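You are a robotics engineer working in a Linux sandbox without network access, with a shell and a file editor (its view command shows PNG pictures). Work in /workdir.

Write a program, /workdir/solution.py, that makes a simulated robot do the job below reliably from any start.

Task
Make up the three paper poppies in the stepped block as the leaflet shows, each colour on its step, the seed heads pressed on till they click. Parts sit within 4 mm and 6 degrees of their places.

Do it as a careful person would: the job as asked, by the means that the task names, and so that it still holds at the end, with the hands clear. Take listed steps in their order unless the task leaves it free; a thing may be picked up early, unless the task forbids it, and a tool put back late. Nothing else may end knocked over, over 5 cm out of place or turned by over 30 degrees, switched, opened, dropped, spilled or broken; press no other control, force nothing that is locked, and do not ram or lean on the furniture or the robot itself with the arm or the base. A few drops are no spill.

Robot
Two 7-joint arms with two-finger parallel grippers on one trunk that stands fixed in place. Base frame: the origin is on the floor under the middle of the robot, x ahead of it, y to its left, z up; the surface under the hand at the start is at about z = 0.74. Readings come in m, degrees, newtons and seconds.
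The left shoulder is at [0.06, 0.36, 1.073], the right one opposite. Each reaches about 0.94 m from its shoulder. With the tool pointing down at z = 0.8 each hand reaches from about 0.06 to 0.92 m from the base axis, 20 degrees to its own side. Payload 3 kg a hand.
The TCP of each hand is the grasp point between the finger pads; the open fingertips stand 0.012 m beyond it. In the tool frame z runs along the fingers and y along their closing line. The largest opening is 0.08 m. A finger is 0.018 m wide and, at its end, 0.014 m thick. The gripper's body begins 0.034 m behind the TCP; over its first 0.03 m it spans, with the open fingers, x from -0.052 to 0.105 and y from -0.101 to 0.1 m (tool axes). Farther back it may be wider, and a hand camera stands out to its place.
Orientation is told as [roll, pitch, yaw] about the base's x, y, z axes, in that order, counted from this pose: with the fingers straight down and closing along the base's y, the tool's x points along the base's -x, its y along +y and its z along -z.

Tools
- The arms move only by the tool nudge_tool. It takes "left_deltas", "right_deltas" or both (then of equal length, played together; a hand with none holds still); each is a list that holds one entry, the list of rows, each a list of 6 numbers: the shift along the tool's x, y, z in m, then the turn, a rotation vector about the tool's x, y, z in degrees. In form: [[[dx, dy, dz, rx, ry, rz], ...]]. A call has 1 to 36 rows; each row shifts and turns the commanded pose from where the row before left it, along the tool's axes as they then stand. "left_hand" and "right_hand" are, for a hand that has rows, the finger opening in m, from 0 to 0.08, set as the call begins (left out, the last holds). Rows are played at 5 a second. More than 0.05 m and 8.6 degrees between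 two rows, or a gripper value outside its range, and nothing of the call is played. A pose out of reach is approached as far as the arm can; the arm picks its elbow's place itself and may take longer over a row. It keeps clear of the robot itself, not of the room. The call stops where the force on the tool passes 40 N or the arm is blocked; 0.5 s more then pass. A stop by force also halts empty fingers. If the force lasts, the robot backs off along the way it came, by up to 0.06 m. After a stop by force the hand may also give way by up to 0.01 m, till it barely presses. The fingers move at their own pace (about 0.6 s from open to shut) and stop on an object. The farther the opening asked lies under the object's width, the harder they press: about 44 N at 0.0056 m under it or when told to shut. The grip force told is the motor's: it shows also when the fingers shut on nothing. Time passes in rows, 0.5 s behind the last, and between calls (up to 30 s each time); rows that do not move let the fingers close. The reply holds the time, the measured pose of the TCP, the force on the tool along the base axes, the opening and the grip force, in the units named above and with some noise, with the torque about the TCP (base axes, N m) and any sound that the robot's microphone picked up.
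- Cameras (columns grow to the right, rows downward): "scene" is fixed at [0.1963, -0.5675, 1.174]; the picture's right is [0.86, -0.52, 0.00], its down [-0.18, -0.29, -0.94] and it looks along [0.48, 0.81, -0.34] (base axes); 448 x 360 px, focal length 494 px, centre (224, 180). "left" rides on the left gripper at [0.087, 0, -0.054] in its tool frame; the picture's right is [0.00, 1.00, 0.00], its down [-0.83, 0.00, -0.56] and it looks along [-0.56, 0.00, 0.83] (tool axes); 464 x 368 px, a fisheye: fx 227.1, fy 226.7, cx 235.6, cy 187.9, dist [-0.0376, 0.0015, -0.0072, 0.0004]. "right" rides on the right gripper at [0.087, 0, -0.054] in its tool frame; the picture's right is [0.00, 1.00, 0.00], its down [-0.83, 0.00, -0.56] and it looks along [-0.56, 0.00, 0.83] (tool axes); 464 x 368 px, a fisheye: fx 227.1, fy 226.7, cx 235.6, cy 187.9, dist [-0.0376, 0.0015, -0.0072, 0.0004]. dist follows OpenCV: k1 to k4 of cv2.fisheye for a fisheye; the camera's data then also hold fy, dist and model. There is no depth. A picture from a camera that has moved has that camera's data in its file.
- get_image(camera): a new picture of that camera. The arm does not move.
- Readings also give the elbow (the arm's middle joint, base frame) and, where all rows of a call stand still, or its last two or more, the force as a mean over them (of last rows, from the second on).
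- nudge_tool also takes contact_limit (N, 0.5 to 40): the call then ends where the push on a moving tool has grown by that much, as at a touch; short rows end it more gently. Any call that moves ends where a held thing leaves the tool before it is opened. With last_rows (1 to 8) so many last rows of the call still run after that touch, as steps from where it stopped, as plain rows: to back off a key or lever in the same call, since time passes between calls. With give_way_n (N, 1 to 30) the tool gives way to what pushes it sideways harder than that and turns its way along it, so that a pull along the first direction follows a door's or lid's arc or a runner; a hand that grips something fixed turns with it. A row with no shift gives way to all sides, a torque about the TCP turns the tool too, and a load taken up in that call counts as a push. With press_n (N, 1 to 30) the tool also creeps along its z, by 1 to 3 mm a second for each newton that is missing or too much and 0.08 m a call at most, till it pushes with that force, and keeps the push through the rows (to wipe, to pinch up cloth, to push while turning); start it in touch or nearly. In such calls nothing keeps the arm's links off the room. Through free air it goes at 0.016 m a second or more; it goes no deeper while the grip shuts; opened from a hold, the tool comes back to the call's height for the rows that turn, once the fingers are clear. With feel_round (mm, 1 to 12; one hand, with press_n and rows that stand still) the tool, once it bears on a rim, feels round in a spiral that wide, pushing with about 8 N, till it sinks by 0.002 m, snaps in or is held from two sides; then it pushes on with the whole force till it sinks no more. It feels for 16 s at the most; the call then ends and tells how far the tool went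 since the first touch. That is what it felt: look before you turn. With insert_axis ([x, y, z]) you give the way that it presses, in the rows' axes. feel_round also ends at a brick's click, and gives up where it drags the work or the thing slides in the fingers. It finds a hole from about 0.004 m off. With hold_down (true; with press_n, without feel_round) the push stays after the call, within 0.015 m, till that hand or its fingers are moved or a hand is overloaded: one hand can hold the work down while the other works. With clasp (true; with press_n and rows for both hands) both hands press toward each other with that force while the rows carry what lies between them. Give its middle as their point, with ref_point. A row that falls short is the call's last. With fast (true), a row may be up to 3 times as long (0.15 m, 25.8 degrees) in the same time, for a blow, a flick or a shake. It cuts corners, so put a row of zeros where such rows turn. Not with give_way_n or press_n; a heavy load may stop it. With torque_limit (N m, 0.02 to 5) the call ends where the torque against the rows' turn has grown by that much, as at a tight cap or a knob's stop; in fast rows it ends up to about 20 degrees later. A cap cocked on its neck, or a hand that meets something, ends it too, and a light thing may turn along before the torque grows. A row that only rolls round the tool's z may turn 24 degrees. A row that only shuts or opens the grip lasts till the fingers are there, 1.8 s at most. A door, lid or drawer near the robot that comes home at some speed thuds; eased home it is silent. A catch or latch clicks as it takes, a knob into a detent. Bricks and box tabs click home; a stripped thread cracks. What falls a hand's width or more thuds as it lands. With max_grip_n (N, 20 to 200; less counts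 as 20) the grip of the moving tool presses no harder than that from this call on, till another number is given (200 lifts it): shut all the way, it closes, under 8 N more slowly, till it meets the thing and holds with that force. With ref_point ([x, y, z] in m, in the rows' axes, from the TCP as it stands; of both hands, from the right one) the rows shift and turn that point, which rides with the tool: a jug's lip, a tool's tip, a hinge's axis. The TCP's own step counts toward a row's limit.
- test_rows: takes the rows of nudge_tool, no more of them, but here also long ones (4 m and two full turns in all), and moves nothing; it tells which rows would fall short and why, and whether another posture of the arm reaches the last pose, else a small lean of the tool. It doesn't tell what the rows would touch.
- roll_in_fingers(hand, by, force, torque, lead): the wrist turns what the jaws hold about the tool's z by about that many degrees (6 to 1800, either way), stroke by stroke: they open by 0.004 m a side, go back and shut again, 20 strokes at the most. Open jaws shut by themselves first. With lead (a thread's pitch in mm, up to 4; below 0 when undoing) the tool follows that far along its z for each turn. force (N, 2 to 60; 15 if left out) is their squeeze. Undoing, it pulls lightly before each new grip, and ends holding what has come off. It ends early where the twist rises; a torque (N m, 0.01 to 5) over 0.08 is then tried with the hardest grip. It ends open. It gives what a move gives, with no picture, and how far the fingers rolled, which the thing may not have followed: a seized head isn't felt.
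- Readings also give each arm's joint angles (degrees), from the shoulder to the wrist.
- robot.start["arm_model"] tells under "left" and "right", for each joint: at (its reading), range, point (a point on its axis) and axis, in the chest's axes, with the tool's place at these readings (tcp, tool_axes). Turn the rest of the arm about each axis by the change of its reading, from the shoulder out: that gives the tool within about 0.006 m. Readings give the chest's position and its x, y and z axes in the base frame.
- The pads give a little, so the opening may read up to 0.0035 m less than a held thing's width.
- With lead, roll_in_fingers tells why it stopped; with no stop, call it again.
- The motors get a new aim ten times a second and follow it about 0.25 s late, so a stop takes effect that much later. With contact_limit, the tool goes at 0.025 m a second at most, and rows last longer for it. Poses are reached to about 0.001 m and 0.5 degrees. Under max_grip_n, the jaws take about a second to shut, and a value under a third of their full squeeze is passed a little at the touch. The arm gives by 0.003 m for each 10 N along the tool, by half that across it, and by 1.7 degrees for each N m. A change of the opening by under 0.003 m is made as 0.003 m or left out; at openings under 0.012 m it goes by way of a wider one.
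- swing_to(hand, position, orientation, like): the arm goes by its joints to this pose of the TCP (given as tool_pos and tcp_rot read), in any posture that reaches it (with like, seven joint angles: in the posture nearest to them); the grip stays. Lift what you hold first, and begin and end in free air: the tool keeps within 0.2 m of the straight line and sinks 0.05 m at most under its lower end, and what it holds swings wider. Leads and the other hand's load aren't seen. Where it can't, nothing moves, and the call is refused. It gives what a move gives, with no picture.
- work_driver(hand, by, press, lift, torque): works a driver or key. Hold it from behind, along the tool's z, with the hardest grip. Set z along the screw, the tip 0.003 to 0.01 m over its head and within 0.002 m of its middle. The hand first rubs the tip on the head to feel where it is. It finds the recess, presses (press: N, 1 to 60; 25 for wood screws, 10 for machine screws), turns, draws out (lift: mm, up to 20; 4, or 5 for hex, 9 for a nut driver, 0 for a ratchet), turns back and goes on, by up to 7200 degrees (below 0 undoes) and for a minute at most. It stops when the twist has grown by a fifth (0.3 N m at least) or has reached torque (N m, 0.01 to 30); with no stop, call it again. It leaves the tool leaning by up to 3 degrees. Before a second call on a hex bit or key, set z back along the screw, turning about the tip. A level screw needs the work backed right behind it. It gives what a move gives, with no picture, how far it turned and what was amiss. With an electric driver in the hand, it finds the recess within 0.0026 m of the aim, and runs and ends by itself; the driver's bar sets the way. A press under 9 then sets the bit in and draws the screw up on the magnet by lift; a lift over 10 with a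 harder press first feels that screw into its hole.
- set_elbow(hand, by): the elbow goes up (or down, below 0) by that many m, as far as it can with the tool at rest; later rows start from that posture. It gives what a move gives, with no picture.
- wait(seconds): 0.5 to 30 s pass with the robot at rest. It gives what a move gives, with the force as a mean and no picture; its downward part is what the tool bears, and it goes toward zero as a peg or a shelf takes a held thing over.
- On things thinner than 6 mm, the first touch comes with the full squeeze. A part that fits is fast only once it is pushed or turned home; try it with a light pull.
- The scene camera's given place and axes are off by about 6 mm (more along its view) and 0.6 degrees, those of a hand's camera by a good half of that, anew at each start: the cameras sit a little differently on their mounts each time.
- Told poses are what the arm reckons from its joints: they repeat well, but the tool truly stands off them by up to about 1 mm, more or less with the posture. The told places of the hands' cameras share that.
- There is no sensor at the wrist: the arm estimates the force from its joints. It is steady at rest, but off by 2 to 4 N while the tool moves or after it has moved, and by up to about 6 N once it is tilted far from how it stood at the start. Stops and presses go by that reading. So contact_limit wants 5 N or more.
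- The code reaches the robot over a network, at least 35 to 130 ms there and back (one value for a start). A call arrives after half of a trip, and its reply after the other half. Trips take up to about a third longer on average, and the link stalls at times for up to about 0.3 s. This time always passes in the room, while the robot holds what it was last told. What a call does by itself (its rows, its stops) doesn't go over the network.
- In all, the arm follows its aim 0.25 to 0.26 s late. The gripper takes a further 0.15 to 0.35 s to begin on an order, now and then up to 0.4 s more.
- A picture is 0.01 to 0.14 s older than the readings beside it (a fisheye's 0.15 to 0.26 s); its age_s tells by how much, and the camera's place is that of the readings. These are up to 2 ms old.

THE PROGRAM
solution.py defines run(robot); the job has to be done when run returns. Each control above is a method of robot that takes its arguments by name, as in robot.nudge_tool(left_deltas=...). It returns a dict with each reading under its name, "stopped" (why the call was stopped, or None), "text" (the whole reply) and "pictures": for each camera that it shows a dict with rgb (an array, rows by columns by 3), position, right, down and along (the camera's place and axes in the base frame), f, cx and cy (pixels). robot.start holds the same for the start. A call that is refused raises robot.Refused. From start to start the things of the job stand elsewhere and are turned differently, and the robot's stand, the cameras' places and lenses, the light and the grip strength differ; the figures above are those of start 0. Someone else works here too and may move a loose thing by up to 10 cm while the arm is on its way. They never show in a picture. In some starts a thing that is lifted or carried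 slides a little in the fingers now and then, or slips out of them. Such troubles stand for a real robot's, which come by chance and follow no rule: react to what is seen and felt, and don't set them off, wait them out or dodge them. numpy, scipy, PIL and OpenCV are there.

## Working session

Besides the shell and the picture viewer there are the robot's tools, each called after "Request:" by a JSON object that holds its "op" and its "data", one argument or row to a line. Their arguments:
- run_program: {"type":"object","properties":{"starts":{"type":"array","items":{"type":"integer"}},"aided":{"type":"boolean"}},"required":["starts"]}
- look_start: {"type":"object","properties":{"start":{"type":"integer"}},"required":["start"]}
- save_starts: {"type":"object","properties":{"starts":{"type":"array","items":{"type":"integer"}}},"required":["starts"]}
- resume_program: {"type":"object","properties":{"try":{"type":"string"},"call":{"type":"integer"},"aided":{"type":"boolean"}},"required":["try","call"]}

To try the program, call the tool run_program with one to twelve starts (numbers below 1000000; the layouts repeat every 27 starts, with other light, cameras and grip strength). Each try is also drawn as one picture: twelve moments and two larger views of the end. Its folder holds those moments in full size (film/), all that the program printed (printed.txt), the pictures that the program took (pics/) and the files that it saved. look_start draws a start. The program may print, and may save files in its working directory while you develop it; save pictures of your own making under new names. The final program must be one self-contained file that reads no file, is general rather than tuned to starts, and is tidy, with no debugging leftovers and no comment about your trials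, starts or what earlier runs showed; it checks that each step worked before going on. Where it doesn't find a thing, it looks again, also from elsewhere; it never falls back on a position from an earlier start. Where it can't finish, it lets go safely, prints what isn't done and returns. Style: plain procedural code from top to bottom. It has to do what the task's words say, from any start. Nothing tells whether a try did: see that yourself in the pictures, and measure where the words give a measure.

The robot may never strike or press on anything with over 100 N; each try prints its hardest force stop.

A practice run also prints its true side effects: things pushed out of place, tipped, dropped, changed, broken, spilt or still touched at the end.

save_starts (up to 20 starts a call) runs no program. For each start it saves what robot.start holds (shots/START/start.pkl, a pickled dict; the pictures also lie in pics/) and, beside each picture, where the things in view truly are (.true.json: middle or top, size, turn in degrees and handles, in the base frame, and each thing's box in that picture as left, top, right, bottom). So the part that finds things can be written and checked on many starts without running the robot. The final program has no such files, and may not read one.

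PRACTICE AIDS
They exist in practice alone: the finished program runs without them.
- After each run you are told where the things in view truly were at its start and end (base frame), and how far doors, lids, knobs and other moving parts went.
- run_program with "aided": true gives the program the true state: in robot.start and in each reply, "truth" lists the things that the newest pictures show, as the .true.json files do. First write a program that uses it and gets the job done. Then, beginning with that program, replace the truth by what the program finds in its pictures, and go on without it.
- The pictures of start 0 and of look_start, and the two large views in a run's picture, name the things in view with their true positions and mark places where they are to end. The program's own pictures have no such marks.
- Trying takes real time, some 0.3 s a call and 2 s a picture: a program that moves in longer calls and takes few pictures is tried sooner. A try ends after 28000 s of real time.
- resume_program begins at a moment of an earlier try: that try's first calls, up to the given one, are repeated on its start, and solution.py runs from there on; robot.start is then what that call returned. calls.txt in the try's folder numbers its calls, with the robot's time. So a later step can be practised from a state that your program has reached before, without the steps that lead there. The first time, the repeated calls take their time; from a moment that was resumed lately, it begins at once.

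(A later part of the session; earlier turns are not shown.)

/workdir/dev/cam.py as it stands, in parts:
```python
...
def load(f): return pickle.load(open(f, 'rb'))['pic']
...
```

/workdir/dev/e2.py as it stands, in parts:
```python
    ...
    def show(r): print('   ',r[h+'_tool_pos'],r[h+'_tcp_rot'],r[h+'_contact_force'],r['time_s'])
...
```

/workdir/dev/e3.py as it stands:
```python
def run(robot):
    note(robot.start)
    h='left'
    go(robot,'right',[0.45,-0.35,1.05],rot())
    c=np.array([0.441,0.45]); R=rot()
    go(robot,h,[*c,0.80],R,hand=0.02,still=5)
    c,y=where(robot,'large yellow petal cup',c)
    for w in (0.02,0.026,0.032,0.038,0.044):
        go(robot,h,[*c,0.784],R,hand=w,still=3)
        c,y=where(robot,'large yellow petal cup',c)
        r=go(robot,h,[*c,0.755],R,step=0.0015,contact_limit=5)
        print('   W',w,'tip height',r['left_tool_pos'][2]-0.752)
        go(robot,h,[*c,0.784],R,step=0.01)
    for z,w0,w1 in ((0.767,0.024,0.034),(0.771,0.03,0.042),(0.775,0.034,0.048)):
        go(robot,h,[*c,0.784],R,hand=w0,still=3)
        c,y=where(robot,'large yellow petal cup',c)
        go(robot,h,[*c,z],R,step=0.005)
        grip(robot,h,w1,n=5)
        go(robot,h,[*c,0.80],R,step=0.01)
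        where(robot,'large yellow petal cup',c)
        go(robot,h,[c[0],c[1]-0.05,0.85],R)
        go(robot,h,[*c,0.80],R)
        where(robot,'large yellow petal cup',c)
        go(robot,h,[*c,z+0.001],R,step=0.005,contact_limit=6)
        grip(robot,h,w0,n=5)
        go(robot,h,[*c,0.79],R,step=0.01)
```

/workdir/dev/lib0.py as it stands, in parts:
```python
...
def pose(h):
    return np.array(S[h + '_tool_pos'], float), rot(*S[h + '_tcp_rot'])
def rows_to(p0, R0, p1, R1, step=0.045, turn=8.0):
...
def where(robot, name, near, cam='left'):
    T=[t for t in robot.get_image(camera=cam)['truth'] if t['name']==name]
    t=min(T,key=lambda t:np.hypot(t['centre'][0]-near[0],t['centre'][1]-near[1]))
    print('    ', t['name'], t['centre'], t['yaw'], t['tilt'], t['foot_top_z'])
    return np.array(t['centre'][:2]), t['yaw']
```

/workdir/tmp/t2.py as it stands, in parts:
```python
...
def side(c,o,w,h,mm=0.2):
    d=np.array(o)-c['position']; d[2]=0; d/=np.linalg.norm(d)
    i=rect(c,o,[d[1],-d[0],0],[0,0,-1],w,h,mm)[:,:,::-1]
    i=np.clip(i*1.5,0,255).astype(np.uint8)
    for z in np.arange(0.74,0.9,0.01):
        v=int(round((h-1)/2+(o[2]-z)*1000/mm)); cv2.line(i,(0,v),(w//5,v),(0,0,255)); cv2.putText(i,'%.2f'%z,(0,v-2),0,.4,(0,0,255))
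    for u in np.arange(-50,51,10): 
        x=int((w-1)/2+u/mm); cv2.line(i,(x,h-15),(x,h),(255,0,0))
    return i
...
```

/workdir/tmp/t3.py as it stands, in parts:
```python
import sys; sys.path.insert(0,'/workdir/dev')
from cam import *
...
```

View /workdir/tmp/z.png

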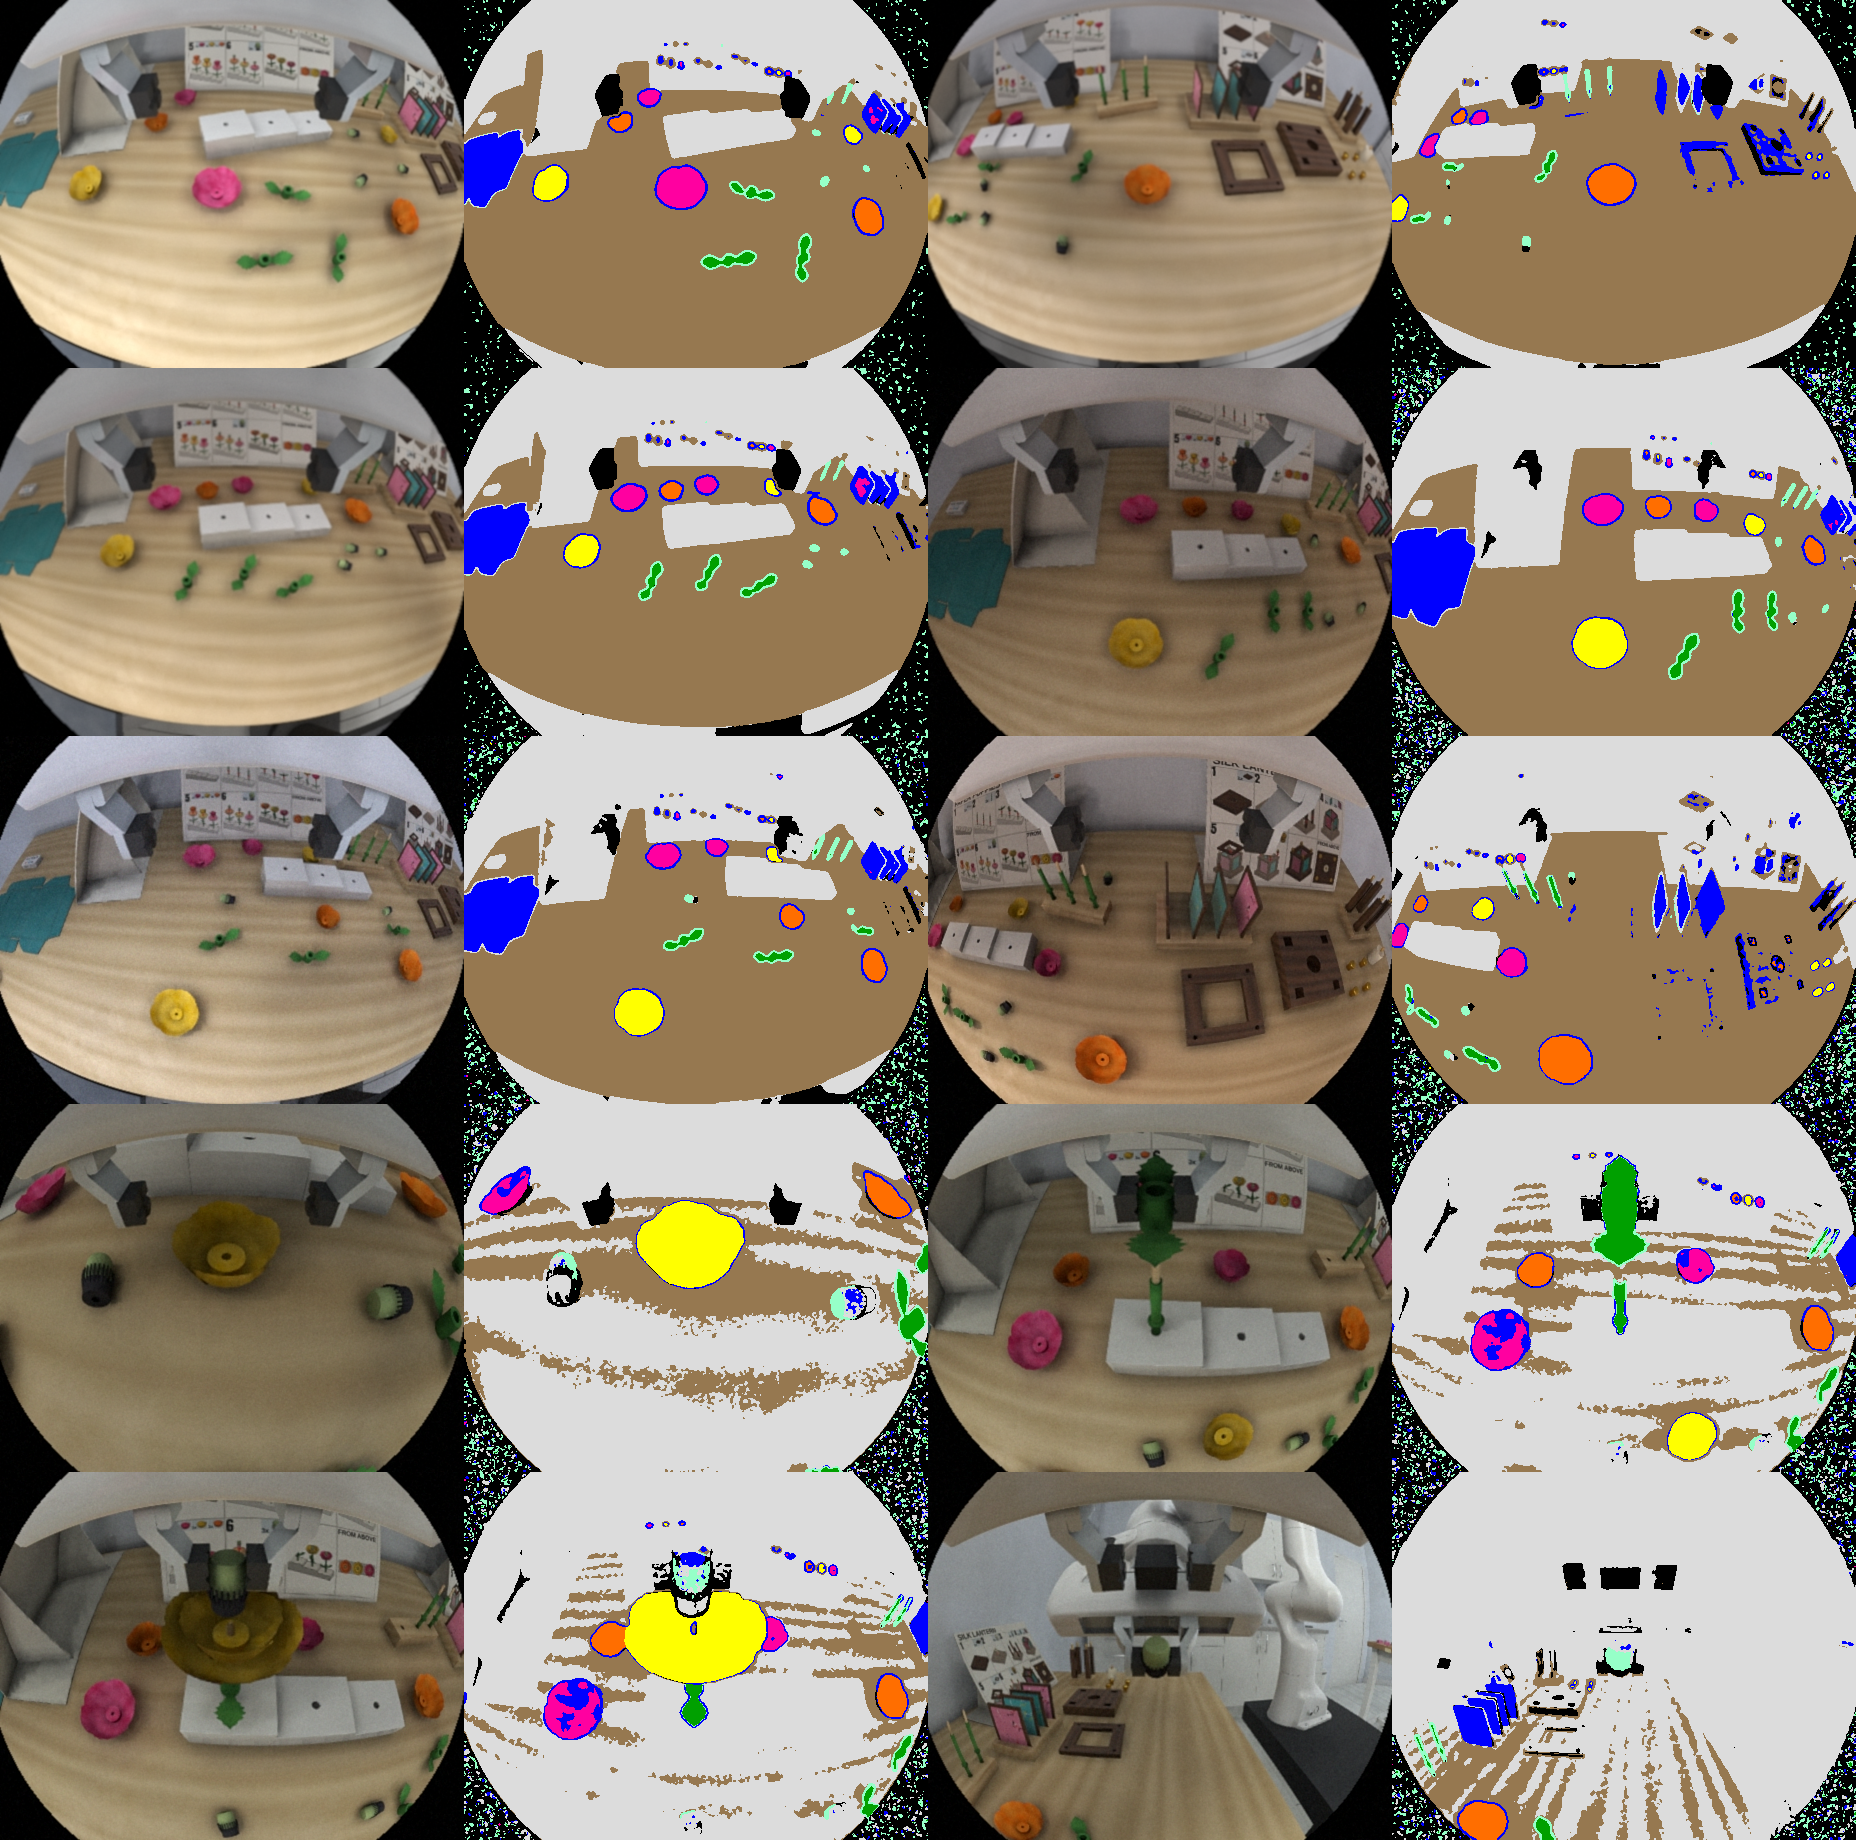

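```bash
cd /workdir && cat > dev/p1.py <<'E'
"""Makes up three paper poppies in the stepped block.

Things are found with the hand cameras, by fitting their outlines to the pictures.
Poses are 4 x 4 matrices; a part's own z runs up its axis from its foot.
"""
import cv2
import numpy as np
from scipy.spatial.transform import Rotation

MM = 0.001
TABLE = 0.74
UP = np.array([0.0, 0.0, 1.0])


# ---------------------------------------------------------------- geometry

def frame(position=(0, 0, 0), rotation=np.eye(3)):
    pose = np.eye(4)
    pose[:3, :3], pose[:3, 3] = rotation, position
    return pose


def turn(axes, degrees):
    return Rotation.from_euler(axes, degrees, degrees=True).as_matrix()


def carry(pose, points):
    return np.asarray(points, float) @ pose[:3, :3].T + pose[:3, 3]


def shifted(pose, by):
    return frame(pose[:3, 3] + by, pose[:3, :3])


def unit(vectors):
    return vectors / (np.linalg.norm(vectors, axis=-1, keepdims=True) + 1e-12)


def heading(vector):
    return np.degrees(np.arctan2(vector[1], vector[0]))


def angle(a, b):
    return np.degrees(np.arccos(np.clip(unit(a) @ unit(b), -1, 1)))


def apart(a, b):
    """Level distance between two poses."""
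    return np.linalg.norm(a[:2, 3] - b[:2, 3])


def tool_axes(yaw, pitch=0):
    """Fingers down at pitch 0; a positive pitch raises the camera's side."""
    return turn('xyz', [0, pitch, yaw]) @ np.diag([-1.0, 1.0, -1.0])


# ---------------------------------------------------------------- shapes: lists of (convex piece, colour)

def lathe(*profile):
    """Points of a turned body, from (radius, height) pairs in mm."""
    a = np.radians(np.arange(0, 360, 15))
    return np.vstack([np.c_[r * np.cos(a), r * np.sin(a), np.full(len(a), z)] for r, z in profile]) * MM


def box(xs, ys, zs):
    return np.array([(x, y, z) for x in xs for y in ys for z in zs], float) * MM


def cup_shape(colour, rim, lobe, top, dip, belly):
    a = np.radians(np.linspace(-36, 36, 9))
    swell = (a / a[-1]) ** 2
    edge = np.c_[(rim - lobe * swell) * np.cos(a), (rim - lobe * swell) * np.sin(a), top - dip * swell] * MM
    petal = np.vstack([edge, lathe(*belly)])
    return [(petal @ turn('z', 72 * k), colour) for k in range(5)]


def collar_shape(leaf=((10, 2, 3), (19, 8, 8), (28, 10.5, 13), (36, 7.5, 17), (44, 0, 21))):
    leaf = np.array([(x, side * y, z) for x, y, z in leaf for side in (1, -1)]) * MM
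    return [(lathe((8.5, 0), (8.5, 20)), 'green'), (leaf, 'green'), (leaf * [-1, 1, 1], 'green'),
            (lathe((4.8, 20)), 'hole')]


def pad_shape(opening, near=9, far=-9, root=-7, tip=12, back_root=9.5, back_tip=8, face=1.3):
    half = opening / MM / 2
    pad = np.vstack([box((near, far), (half + face, half + back_root), (root,)),
                     box((near, far), (half + face, half + back_tip), (tip,)),
                     box((-6, 6), (half,), (-2, 8))])
    return [(pad, 'dark'), (pad * [1, -1, 1], 'dark')]


COLOURS = ('orange', 'yellow', 'pink')
STEP_TOPS = (54, 42, 30)
HOLES = np.array([(94 * (k - 1), 0, top) for k, top in enumerate(STEP_TOPS)]) * MM
SHAPES = {
    'block': [(box((-141, 94 * k - 47), (-36, 36), (0, top)), 'grey') for k, top in enumerate(STEP_TOPS)]
             + [(lathe((4.75, 0)) + hole, 'hole') for hole in HOLES],
    'stem': [(lathe((4.25, 0), (4.25, 112)), 'green'), (lathe((4.25, 42), (7.5, 46), (7.5, 50)), 'green')],
    'collar': collar_shape(),
    'head': [(lathe((7.5, 0), (9, 17)), 'head'), (lathe((8, 17), (8.3, 24), (7, 31)), 'head')],
}
for _colour in COLOURS:
    SHAPES['large ' + _colour] = cup_shape(_colour, 42.5, 4.5, 29, 4, ((11, 0), (24, 7), (33, 17)))
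    SHAPES['small ' + _colour] = cup_shape(_colour, 29.5, 3, 27, 4, ((11, 0), (18, 7), (23.5, 16)))


E
cat > dev/p2.py <<'E'
# ---------------------------------------------------------------- pictures

def project(view, points):
    """Pixels of world points in a fisheye view."""
    x, y, z = np.moveaxis((points - view['pose'][:3, 3]) @ view['pose'][:3, :3], -1, 0)
    r = np.hypot(x, y) + 1e-9
    t = np.minimum(np.arctan2(r, z), 1.4)
    scale = t * np.polyval([*view['dist'][::-1], 1], t * t) / r
    return np.stack([view['cx'] + view['f'] * x * scale, view['cy'] + view['fy'] * y * scale], -1)


def sample(image, pixels, nearest=False):
    pixels = pixels.astype(np.float32)
    return cv2.remap(image, pixels[..., 0], pixels[..., 1], cv2.INTER_NEAREST if nearest else cv2.INTER_LINEAR)


def chroma(rgb):
    r, g, b = np.moveaxis(rgb / rgb.sum(-1, keepdims=True), -1, 0)
    return (r - g) / 2 ** 0.5, (r + g - 2 * b) / 6 ** 0.5


def colour_masks(rgb):
    """Masks by colour, of a picture that is scaled to make the table white."""
    x, y = chroma(rgb + 0.01)
    strength, hue = np.hypot(x, y), np.degrees(np.arctan2(y, x))
    light = rgb.mean(-1)
    masks = {
        'green': (strength > 0.075) & ((hue > 135) | (hue < -165)),
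        'orange': (strength > 0.17) & (hue > 40) & (hue < 71),
        'yellow': (strength > 0.11) & (hue >= 71) & (hue < 105),
        'pink': (strength > 0.11) & (hue > -40) & (hue < 10),
        'pale': (x < -0.027) & (x > -0.1) & (abs(y) < 0.045),
        'table': (abs(x) < 0.03) & (abs(y) < 0.045) & (light > 0.3),
    }
    around = [cv2.morphologyEx(light, cv2.MORPH_CLOSE, np.ones((n, n), np.uint8)) for n in (21, 51)]
    masks['hole'] = light < 0.75 * around[0]
    masks['dark'] = (light < 0.6 * around[1]) & (strength < 0.2) & ~masks['green'] & ((y < -0.03) | (light < 0.3))
    masks['grey'] = (y < -0.045) & (abs(x + 0.02) < 0.05) & ~masks['dark']
    masks['head'] = masks['pale'] | masks['dark']
    return {name: mask.astype(np.uint8) for name, mask in masks.items()}


def make_view(picture, wood, mount=np.eye(4)):
    """A picture made ready for fitting. wood is the table's colour in that camera, mount corrects its pose."""
    view = {key: picture[key] for key in ('f', 'fy', 'cx', 'cy', 'dist')}
    view['pose'] = frame(picture['position'], np.array([picture[k] for k in ('right', 'down', 'along')]).T) @ mount
    rgb = cv2.GaussianBlur(picture['rgb'].astype(np.float32), (0, 0), 0.8)
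    rows, columns = np.indices(rgb.shape[:2])
    view['open'] = ((np.hypot(columns - view['cx'], rows - view['cy']) < view['f'] * 0.97)
                    & (rows > 1) & (rows < rgb.shape[0] - 2)).astype(np.uint8)
    on_table = (np.hypot(*chroma(rgb / wood + 0.01)) < 0.04) & (view['open'] > 0)
    view['rgb'] = rgb / np.median(rgb[on_table], 0) if on_table.sum() > 5000 else rgb / wood
    view.update(colour_masks(view['rgb']))
    return view


def outline(shape, pose, view):
    """Points on a thing's outline as the camera sees it, their outward normals and their colours."""
    eye = view['pose'][:3, 3]
    pieces = [(carry(pose, points), colour) for points, colour in shape]
    axis = unit(np.vstack([points for points, _ in pieces]).mean(0) - eye)
    across = unit(np.cross(axis, view['pose'][:3, 1]))
    basis = np.array([across, np.cross(axis, across)]).T

    def flat(points):
        return view['f'] * ((points - eye) @ basis) / np.maximum((points - eye) @ axis, 0.01)[:, None]

    hulls = []
    for points, _ in pieces:
        ring = points[cv2.convexHull(flat(points).astype(np.float32), returnPoints=False)[:, 0]]
        hulls.append((ring, unit(np.cross(np.roll(ring, -1, 0) - ring, ring - eye))))
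    found = []
    for k, (ring, normals) in enumerate(hulls):
        ring = np.vstack([ring, ring[:1]])
        run = np.r_[0, np.cumsum(np.linalg.norm(np.diff(flat(ring), axis=0), axis=1))]
        at = np.linspace(0, run[-1], int(np.clip(run[-1] / 2, 12, 200)), endpoint=False)
        points = np.stack([np.interp(at, run, ring[:, i]) for i in range(3)], 1)
        free = np.ones(len(at), bool)
        for j, (_, sides) in enumerate(hulls):
            if j != k and pieces[j][1] == pieces[k][1]:
                free &= (unit(points - eye) @ sides.T).max(1) > (1e-4 if j < k else -1e-4)
        found.append((points[free], normals[np.searchsorted(run, at[free], 'right') - 1],
                      np.full(free.sum(), pieces[k][1], object)))
    return [np.concatenate(column) for column in zip(*found)]


def edges(shape, pose, view, reach):
    """How many pixels outward the picture's edge lies from each visible outline point (nan: none in reach)."""
    points, normals, colours = outline(shape, pose, view)
    seen = sample(view['open'], project(view, points[None]), True)[0] > 0 if len(points) else []
    points, normals, colours = points[seen], normals[seen], colours[seen]
    pixel = np.linalg.norm(points - view['pose'][:3, 3], axis=1) / view['f']
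    if not len(points):
        return points, normals, pixel, np.zeros(0)
    steps = np.arange(-reach - 2.25, reach + 2.5, 0.5)
    lines = project(view, points[:, None] + (normals * pixel[:, None])[:, None] * steps[:, None])
    inside = np.zeros(lines.shape[:2], bool)
    for colour in set(colours):
        inside[colours == colour] = sample(view[colour], lines[colours == colour], True)
    middles = steps[:-1] + 0.25
    leaves = inside[:, :-1] & ~inside[:, 1:] & (abs(middles) <= reach) & (sample(view['open'], lines, True)[:, 1:] > 0)
    offset = middles[np.where(leaves, abs(middles), 99).argmin(1)]
    sharpness = (np.diff(sample(view['rgb'], lines), axis=1) ** 2).sum(-1) ** 2 + 1e-12
    for _ in range(3):
        weight = sharpness * np.exp(-0.5 * ((middles - offset[:, None]) / 1.3) ** 2)
        offset = weight @ middles / weight.sum(1)
    return points, normals / pixel[:, None], pixel, np.where(leaves.any(1), offset, np.nan)


def fit(shape, guess, views, shift, twist, about=None, reach=8):
    """Moves a guessed pose till the thing's outline lies on the pictures' edges.

    shift (mm) and twist (degrees) tell how unsure the guess is, along the axes and round the origin of `about`.
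    Returns the pose and the share of the visible outline that matches.
    """
    about = frame(guess[:3, 3]) if about is None else about
    doubt = np.r_[np.ones(3) * shift * MM, np.radians(np.ones(3) * twist)] + 1e-7
    change, pose = np.zeros(6), guess
    for span in (reach, reach, reach, reach / 2, reach / 2, 3, 3, 2.5, 2.5):
        points, normals, _, offset = map(np.concatenate, zip(*(edges(shape, pose, view, max(span, 2.5))
                                                               for view in views)))
        good = np.isfinite(offset)
        slope = np.hstack([normals @ about[:3, :3],
                           np.cross(points - about[:3, 3], normals) @ about[:3, :3]])[good] * doubt
        step = np.zeros(6)
        for _ in range(3):
            weight = 1 / (1 + ((offset[good] - slope @ step) / max(span / 3, 0.8)) ** 2) ** 2
            step = np.linalg.solve((slope.T * weight) @ slope + np.eye(6), (slope.T * weight) @ offset[good] - change)
        change += step
        motion = change * doubt
        pose = about @ frame(motion[:3], Rotation.from_rotvec(motion[3:]).as_matrix()) @ np.linalg.inv(about) @ guess
    return pose, (abs(offset[good]) < 1.5).sum() / max(len(offset), 15)


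E
cat > tmp/off.py <<'E'
import sys,os,pickle; sys.path[:0]=['/workdir/dev','/workdir/tmp']
import glob
for f in sorted(glob.glob('/workdir/dev/p[1-9].py')): exec(compile(open(f).read(),f,'exec'))
np.set_printoptions(precision=2,suppress=True,linewidth=200)
def ld(f): return pickle.load(open(f,'rb'))
def toolpose(st,h): return frame(st[h+'_tool_pos'],turn('xyz',st[h+'_tcp_rot'])@np.diag([-1.,1,-1]))
def woodof(pic): return np.median(pic['rgb'][20:200,90:380].reshape(-1,3).astype(np.float32),0)
def draw(view,items,span=None,n=400,gain=150):
    """zoom on items [(shape,pose)]"""
    allp=np.vstack([carry(p,q) for s,p in items[:1] for q,_ in s]);uv=project(view,allp)
    c=(uv.min(0)+uv.max(0))/2;span=span or max(uv.max(0)-uv.min(0))*1.15+10;sc=n/span
    u,v=np.meshgrid(np.arange(n),np.arange(n))
    m=np.stack([c[0]-(u-n/2)/sc,c[1]-(v-n/2)/sc],-1).astype(np.float32)
    im=cv2.remap(view['rgb'],m[...,0],m[...,1],cv2.INTER_CUBIC)
    im=np.ascontiguousarray(np.clip(im*[1.17,1,.75]*gain,0,255).astype(np.uint8)[:,:,::-1])
    for s,p in items:
        P,N,px,off=edges(s,p,view,2.5)
        for q,o in zip(project(view,P),off):
            x=((c-q)*sc+n/2).round().astype(int)
            cv2.circle(im,tuple(int(a) for a in x),1,(255,255,0) if abs(o)<1.5 else (0,0,255),-1)
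    return im
def tile(I,cols,out='/workdir/tmp/z.png'):
    I=list(I)
    while len(I)%cols: I.append(np.zeros_like(I[0]))
    cv2.imwrite(out,np.vstack([np.hstack(I[i:i+cols]) for i in range(0,len(I),cols)]))
def txt(im,t): cv2.putText(im,str(t),(2,16),0,.5,(0,255,255),1);return im
def dpose(a,b):
    d=np.linalg.inv(a)@b;return np.r_[d[:3,3]*1000,Rotation.from_matrix(d[:3,:3]).as_rotvec(degrees=True)]
E
cat > tmp/pad.py <<'E'
from off import *
I=[];D=[];V=[]
for s in range(40):
    st=ld(f'shots/{s}/start.pkl')
    for h in('left','right'):
        pic=st['pictures'][h];v=make_view(pic,woodof(pic));T=toolpose(st,h)
        if s<2: print((np.linalg.inv(T)@v['pose'])[:3].ravel()*1000,st[h+'_opening'])
        sh=pad_shape(st[h+'_opening'])
        p,q=fit(sh,T,[v],3,0.3,about=frame(v['pose'][:3,3],T[:3,:3]),reach=12)
        D.append(np.r_[dpose(T,p),q])
        if s<6: I.append(txt(draw(v,[(sh[:1],p)],n=300),round(q,2)));I.append(draw(v,[(sh[1:],p)],n=300))
D=np.array(D);print(D.mean(0),D.std(0),np.sort(D[:,6])[:10])
tile(I,6)
E
cd /workdir && PYTHONPATH=tmp python3 tmp/pad.py
```

```text
Traceback (most recent call last):
  File "/workdir/tmp/pad.py", line 1, in <module>
    from off import *
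  File "/workdir/tmp/off.py", line 3, in <module>
    for f in sorted(glob.glob('/workdir/dev/p[1-9].py')): exec(compile(open(f).read(),f,'exec'))
                                                          ~~~~^^^^^^^^^^^^^^^^^^^^^^^^^^^^^^^^^^
  File "/workdir/dev/p1.py", line 6, in <module>
    import cv2
ModuleNotFoundError: No module named 'cv2'
```

View /workdir/tmp/z.png

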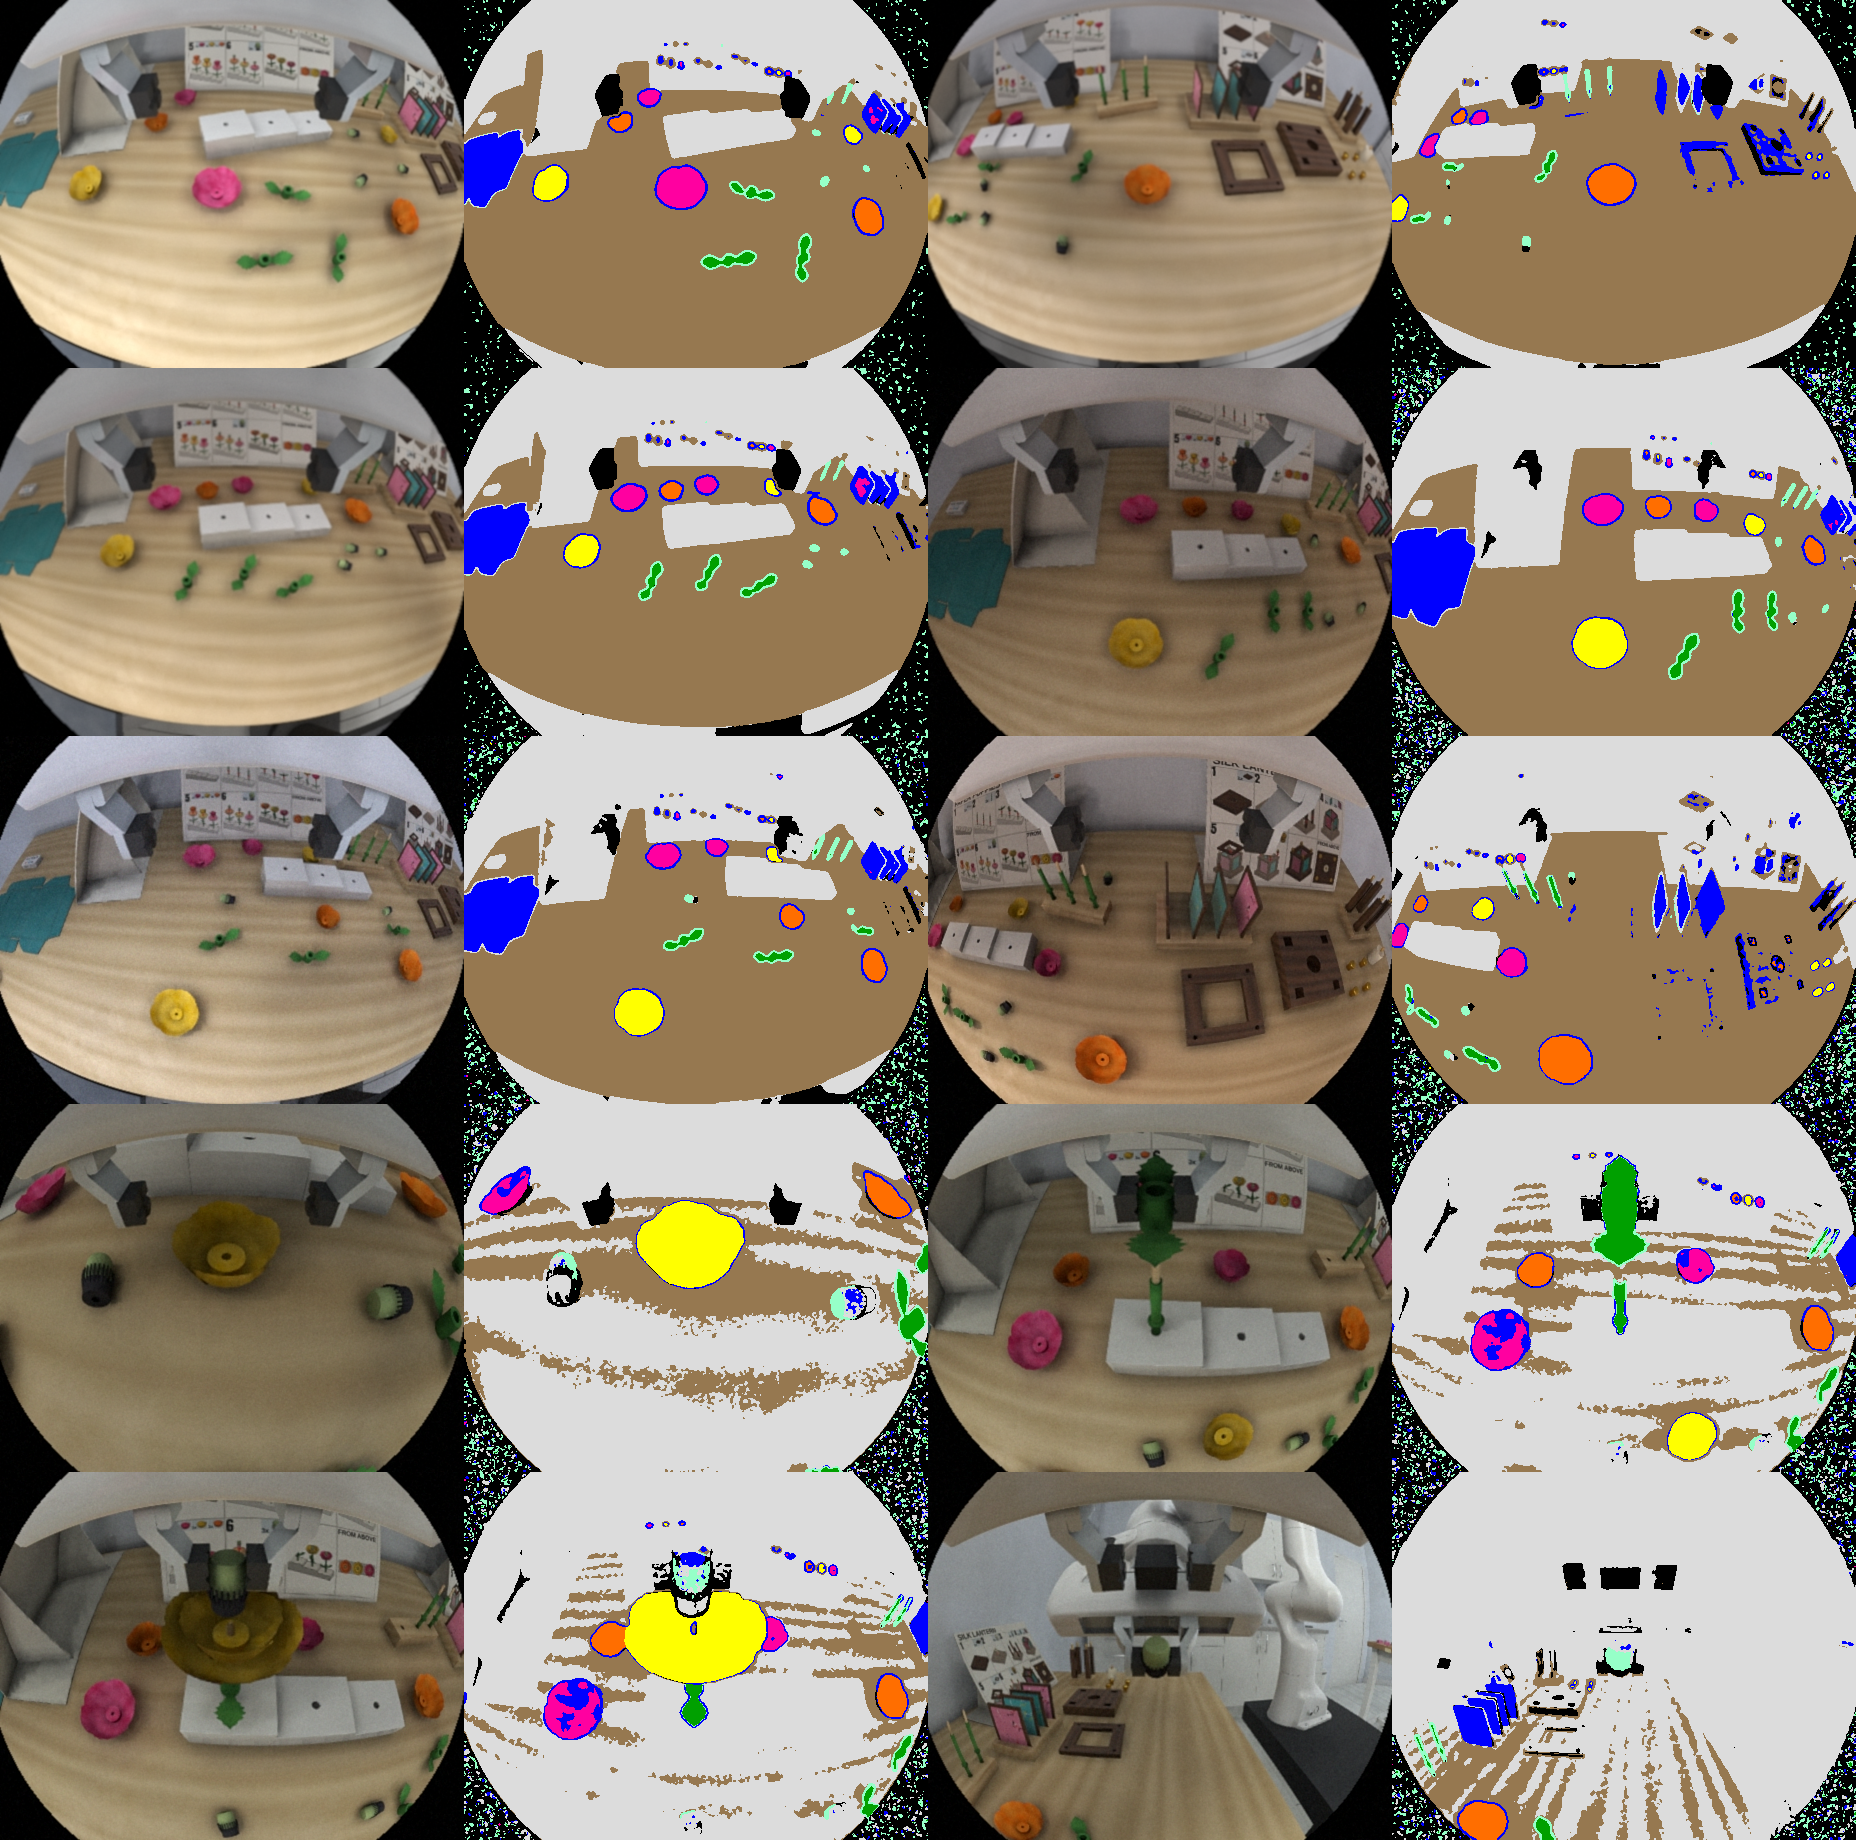

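```bash
cd /workdir && python3 tmp/pad.py
```

```text
[  -1.95 -826.4  -563.1    86.1  1000.     -1.94   -0.58    0.65   -0.6  -563.1   826.4   -53.2 ] 0.0799
[  -0.8 -826.8 -562.4   85.7 1000.    -0.9   -0.1    0.4   -0.5 -562.4  826.8  -53.9] 0.0799
[  -0.3 -826.8 -562.5   86.5 1000.    -1.1    1.     0.8   -1.5 -562.5  826.8  -53.4] 0.0799
[   0.15 -826.9  -562.2    86.1  1000.     -1.24    2.02    0.66   -2.45 -562.2   826.9   -54.1 ] 0.0799
[0.01 0.1  2.32 0.   0.01 0.   0.62] [2.75 2.16 3.43 0.12 0.06 0.07 0.08] [0.28 0.37 0.46 0.47 0.51 0.52 0.52 0.52 0.52 0.52]
```

View /workdir/tmp/z.png

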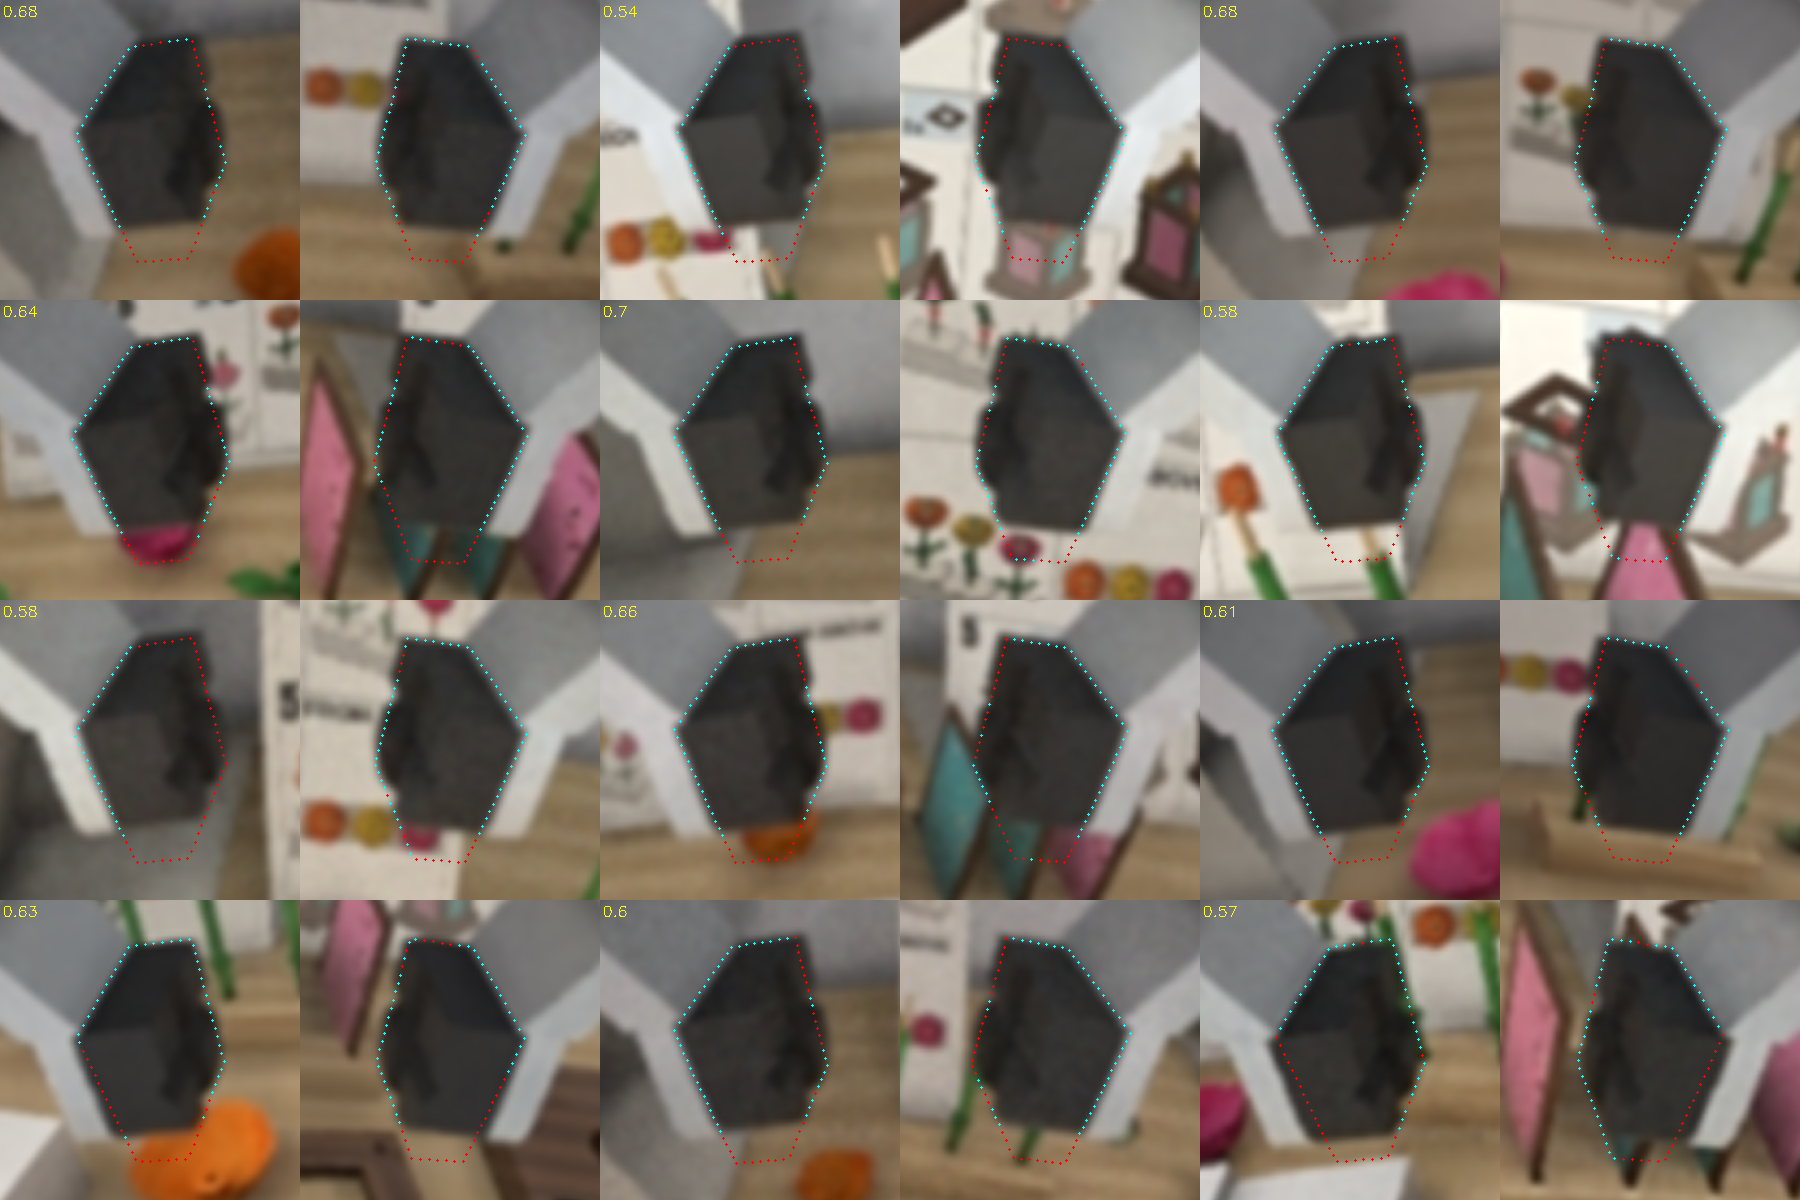

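```bash
cd /workdir && cat > tmp/pad2.py <<'E'
from off import *
from scipy.optimize import minimize
def mk(x,op=0.0799):
    w,root,tip,br,bt,fr,ft,bx,b0,b1,bf=x
    half=op/MM/2
    pad=np.vstack([box((w,-w),(half+fr,half+br),(root,)),box((w,-w),(half+ft,half+bt),(tip,)),box((-bx,bx),(half+bf,),(b0,b1))])
    return [(pad,'dark'),(pad*[1,-1,1],'dark')]
V=[]
for s in range(40):
    st=ld(f'shots/{s}/start.pkl')
    for h in('left','right'):
        pic=st['pictures'][h];v=make_view(pic,woodof(pic));T=toolpose(st,h)
        V.append(({k:v[k] for k in('f','fy','cx','cy','dist','pose','open','rgb','dark')},T))
x=np.array([9,-4.7,10.5,9.5,8,1.3,1.3,6,0,8,0.])
for it in range(4):
    D=[];P=[]
    for v,T in V:
        p,q=fit(mk(x),T,[v],3,0.3,about=frame(v['pose'][:3,3],T[:3,:3]),reach=12);D.append(np.r_[dpose(T,p),q]);P.append(p)
    D=np.array(D);m=D[:,:3].mean(0)*[1,0,1];print(D.mean(0),D.std(0),np.sort(D[:,6])[:5],flush=True)
    P=[p@frame(-m*MM) for p in P]
    def cost(x):
        c=[]
        for (v,T),p in list(zip(V,P))[it%2::2]:
            o=edges(mk(x),p,v,4)[3];c.append(np.mean(np.minimum(np.nan_to_num(o,nan=2)**2,4)))
        return np.mean(c)
    r=minimize(cost,x,method='Powell',options=dict(maxfev=250,xtol=.05,direc=np.eye(len(x))*.5));x=r.x;print(r.fun,x,flush=True)
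E
time python3 tmp/pad2.py
```

```text
[-1.06 -0.01  0.25 -0.03  0.02  0.02  0.55] [2.81 2.13 3.38 0.17 0.05 0.11 0.05] [0.41 0.42 0.42 0.48 0.48]
1.1571907132849084 [ 9.58 -4.56 12.91  9.58  8.82  0.99  1.13  6.38  0.41  7.38  0.  ]
[-0.54  0.07  0.32  0.01  0.    0.01  0.73] [2.82 2.13 3.48 0.15 0.05 0.08 0.08] [0.23 0.38 0.59 0.62 0.63]
1.2128594329390234 [ 9.48 -4.64 13.08  9.28  8.61  0.51  0.96  7.07  3.06  7.14 -0.12]
[ 0.03  0.06  0.05  0.01 -0.01  0.01  0.72] [2.81 2.11 3.46 0.15 0.04 0.08 0.08] [0.2  0.38 0.6  0.61 0.62]
1.0758595440463596 [ 9.48 -4.63 12.69  9.27  8.61  0.69  0.88  6.34  4.37  6.85 -0.12]
[-0.07  0.1   0.03  0.01 -0.    0.01  0.73] [2.73 2.15 3.54 0.15 0.05 0.08 0.07] [0.36 0.4  0.61 0.62 0.63]
1.1900439310671518 [ 9.49 -4.65 12.69  9.26  8.61  0.71  0.77  6.53  2.97  4.76 -0.12]
real	0m40.854s
user	0m40.705s
sys	0m0.280s
```

```bash
cd /workdir && python3 - <<'E'
import re
s=open('dev/p1.py').read()
a=s.index('def pad_shape');b=s.index("COLOURS =")
s=s[:a]+'''def pad_shape(opening):
    half = opening / MM / 2
    pad = np.vstack([box((-9.5, 9.5), (half + 0.7, half + 9.3), (-4.6,)),
                     box((-9.5, 9.5), (half + 0.8, half + 8.6), (12.7,)), box((-6.5, 6.5), (half,), (3, 6))])
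    return [(pad, 'dark'), (pad * [1, -1, 1], 'dark')]


'''+s[b:]
open('dev/p1.py','w').write(s)
E
cat >> dev/p2.py <<'E'
def best_fit(shape, guesses, views, shift, twist, **options):
    return max((fit(shape, guess, views, shift, twist, **options) for guess in guesses), key=lambda found: found[1])


def camera_mount(views, tools):
    """The correction of a hand camera's told pose that puts the open finger pads where they show."""
    views = [dict(view, pose=np.linalg.inv(tool) @ view['pose']) for view, tool in zip(views, tools)]
    told = views[0]['pose']
    guesses = [frame(told[:3, :3] @ [x, y, 0]) for x in (-0.004, 0.004) for y in (-0.004, 0.004)]
    pads, _ = best_fit(pad_shape(0.08), guesses, views, 4, 0.3, about=frame(told[:3, 3]), reach=16)
    pads, match = fit(pad_shape(0.08), frame(pads[:3, 3]), views, 4, 0.1, about=frame(told[:3, 3]), reach=4)
    return np.linalg.inv(told) @ np.linalg.inv(pads) @ told, match


E
cat >> tmp/off.py <<'E'
def kind(t):
    n=t['name']
    return n.replace(' petal cup','') if 'cup' in n else n.split()[-1]
def truepose(t):
    k=kind(t);c=np.array(t['centre']);z0=t['foot_top_z'][0]
    if k=='head' and t['tilt']>45:
        R=turn('z',t['yaw'])@turn('y',90);return frame(c-R[:,2]*.0155,R)
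    return frame([c[0],c[1],z0],turn('z',t['yaw']))
E
cat > tmp/shp.py <<'E'
from off import *
import time
fs=['runs/004_start0/a%d.pkl'%i for i in range(9)]
D=[ld(f) for f in fs];wood=woodof(D[8]['pic'])
V=[make_view(d['pic'],wood) for d in D]
t=time.time();M,q=camera_mount(V[3:8],[toolpose(d['state'],'left') for d in D[3:8]]);print(dpose(np.eye(4),M),q,time.time()-t)
I=[]
for f in fs[2:]+['runs/010_start0/e2.pkl','runs/010_start0/d4.pkl','runs/010_start0/f2.pkl']:
    d=ld(f);v=make_view(d['pic'],wood,M)
    for t in d['truth']:
        T=truepose(t);k=kind(t);uv=project(v,np.array(t['centre']))
        if np.linalg.norm(T[:3,3]-v['pose'][:3,3])>.21 or np.hypot(uv[0]-235,uv[1]-188)>170 or not 30<uv[1]<290: continue
        G=[T@frame(rotation=turn('z',a)) for a in ((0,18,36,54) if ' ' in k else (0,))]
        p,q=best_fit(SHAPES[k],G,[v],[3,3,.01],[.01,.01,20])
        e=(p[:3,3]-T[:3,3])*1000
        print(f[-6:],k,e,round(q,2),dpose(T,p)[3:])
        I.append(txt(draw(v,[(SHAPES[k],p)],n=320),f'{f[-6:]} {q:.2f}'))
tile(I,6)
E
python3 tmp/shp.py
```

```text
[-0.44  1.08 -2.86 -0.01  0.   -0.02] 0.7064935064935065 0.22212719917297363
a3.pkl large yellow [-0.46  0.22 -0.  ] 0.75 [ 0.   -0.    2.88]
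a4.pkl large yellow [ 1.   -1.06  0.  ] 0.66 [-0.   -0.    3.91]
a5.pkl large yellow [-0.46  0.07 -0.  ] 0.67 [ 0.   -0.    5.71]
a5.pkl head [-0.08 -1.61  0.  ] 0.48 [ 6.71 -0.   -0.  ]
a6.pkl small yellow [-2.97  0.42 -0.  ] 0.52 [-0.    0.   -1.76]
a6.pkl head [-1.6   1.03  0.  ] 0.55 [ 3.98 -0.    0.  ]
a6.pkl head [-2.23 -0.03  0.  ] 0.54 [2.9 0.  0. ]
a7.pkl collar [0.58 0.86 0.  ] 0.65 [-0.   -0.   -0.44]
a8.pkl collar [-0.45  0.5   0.  ] 0.68 [ 0.   -0.   -0.52]
a8.pkl small yellow [-2.37  1.98 -0.  ] 0.47 [-0.    0.    7.93]
a8.pkl head [ 1.26  0.21 -0.  ] 0.63 [-4.25  0.    0.  ]
e2.pkl collar [ 0.12 -0.53  0.  ] 0.67 [ 0.    0.   -0.31]
f2.pkl large yellow [-1.42  0.61 -0.  ] 0.57 [ 0.   -0.    1.05]
```

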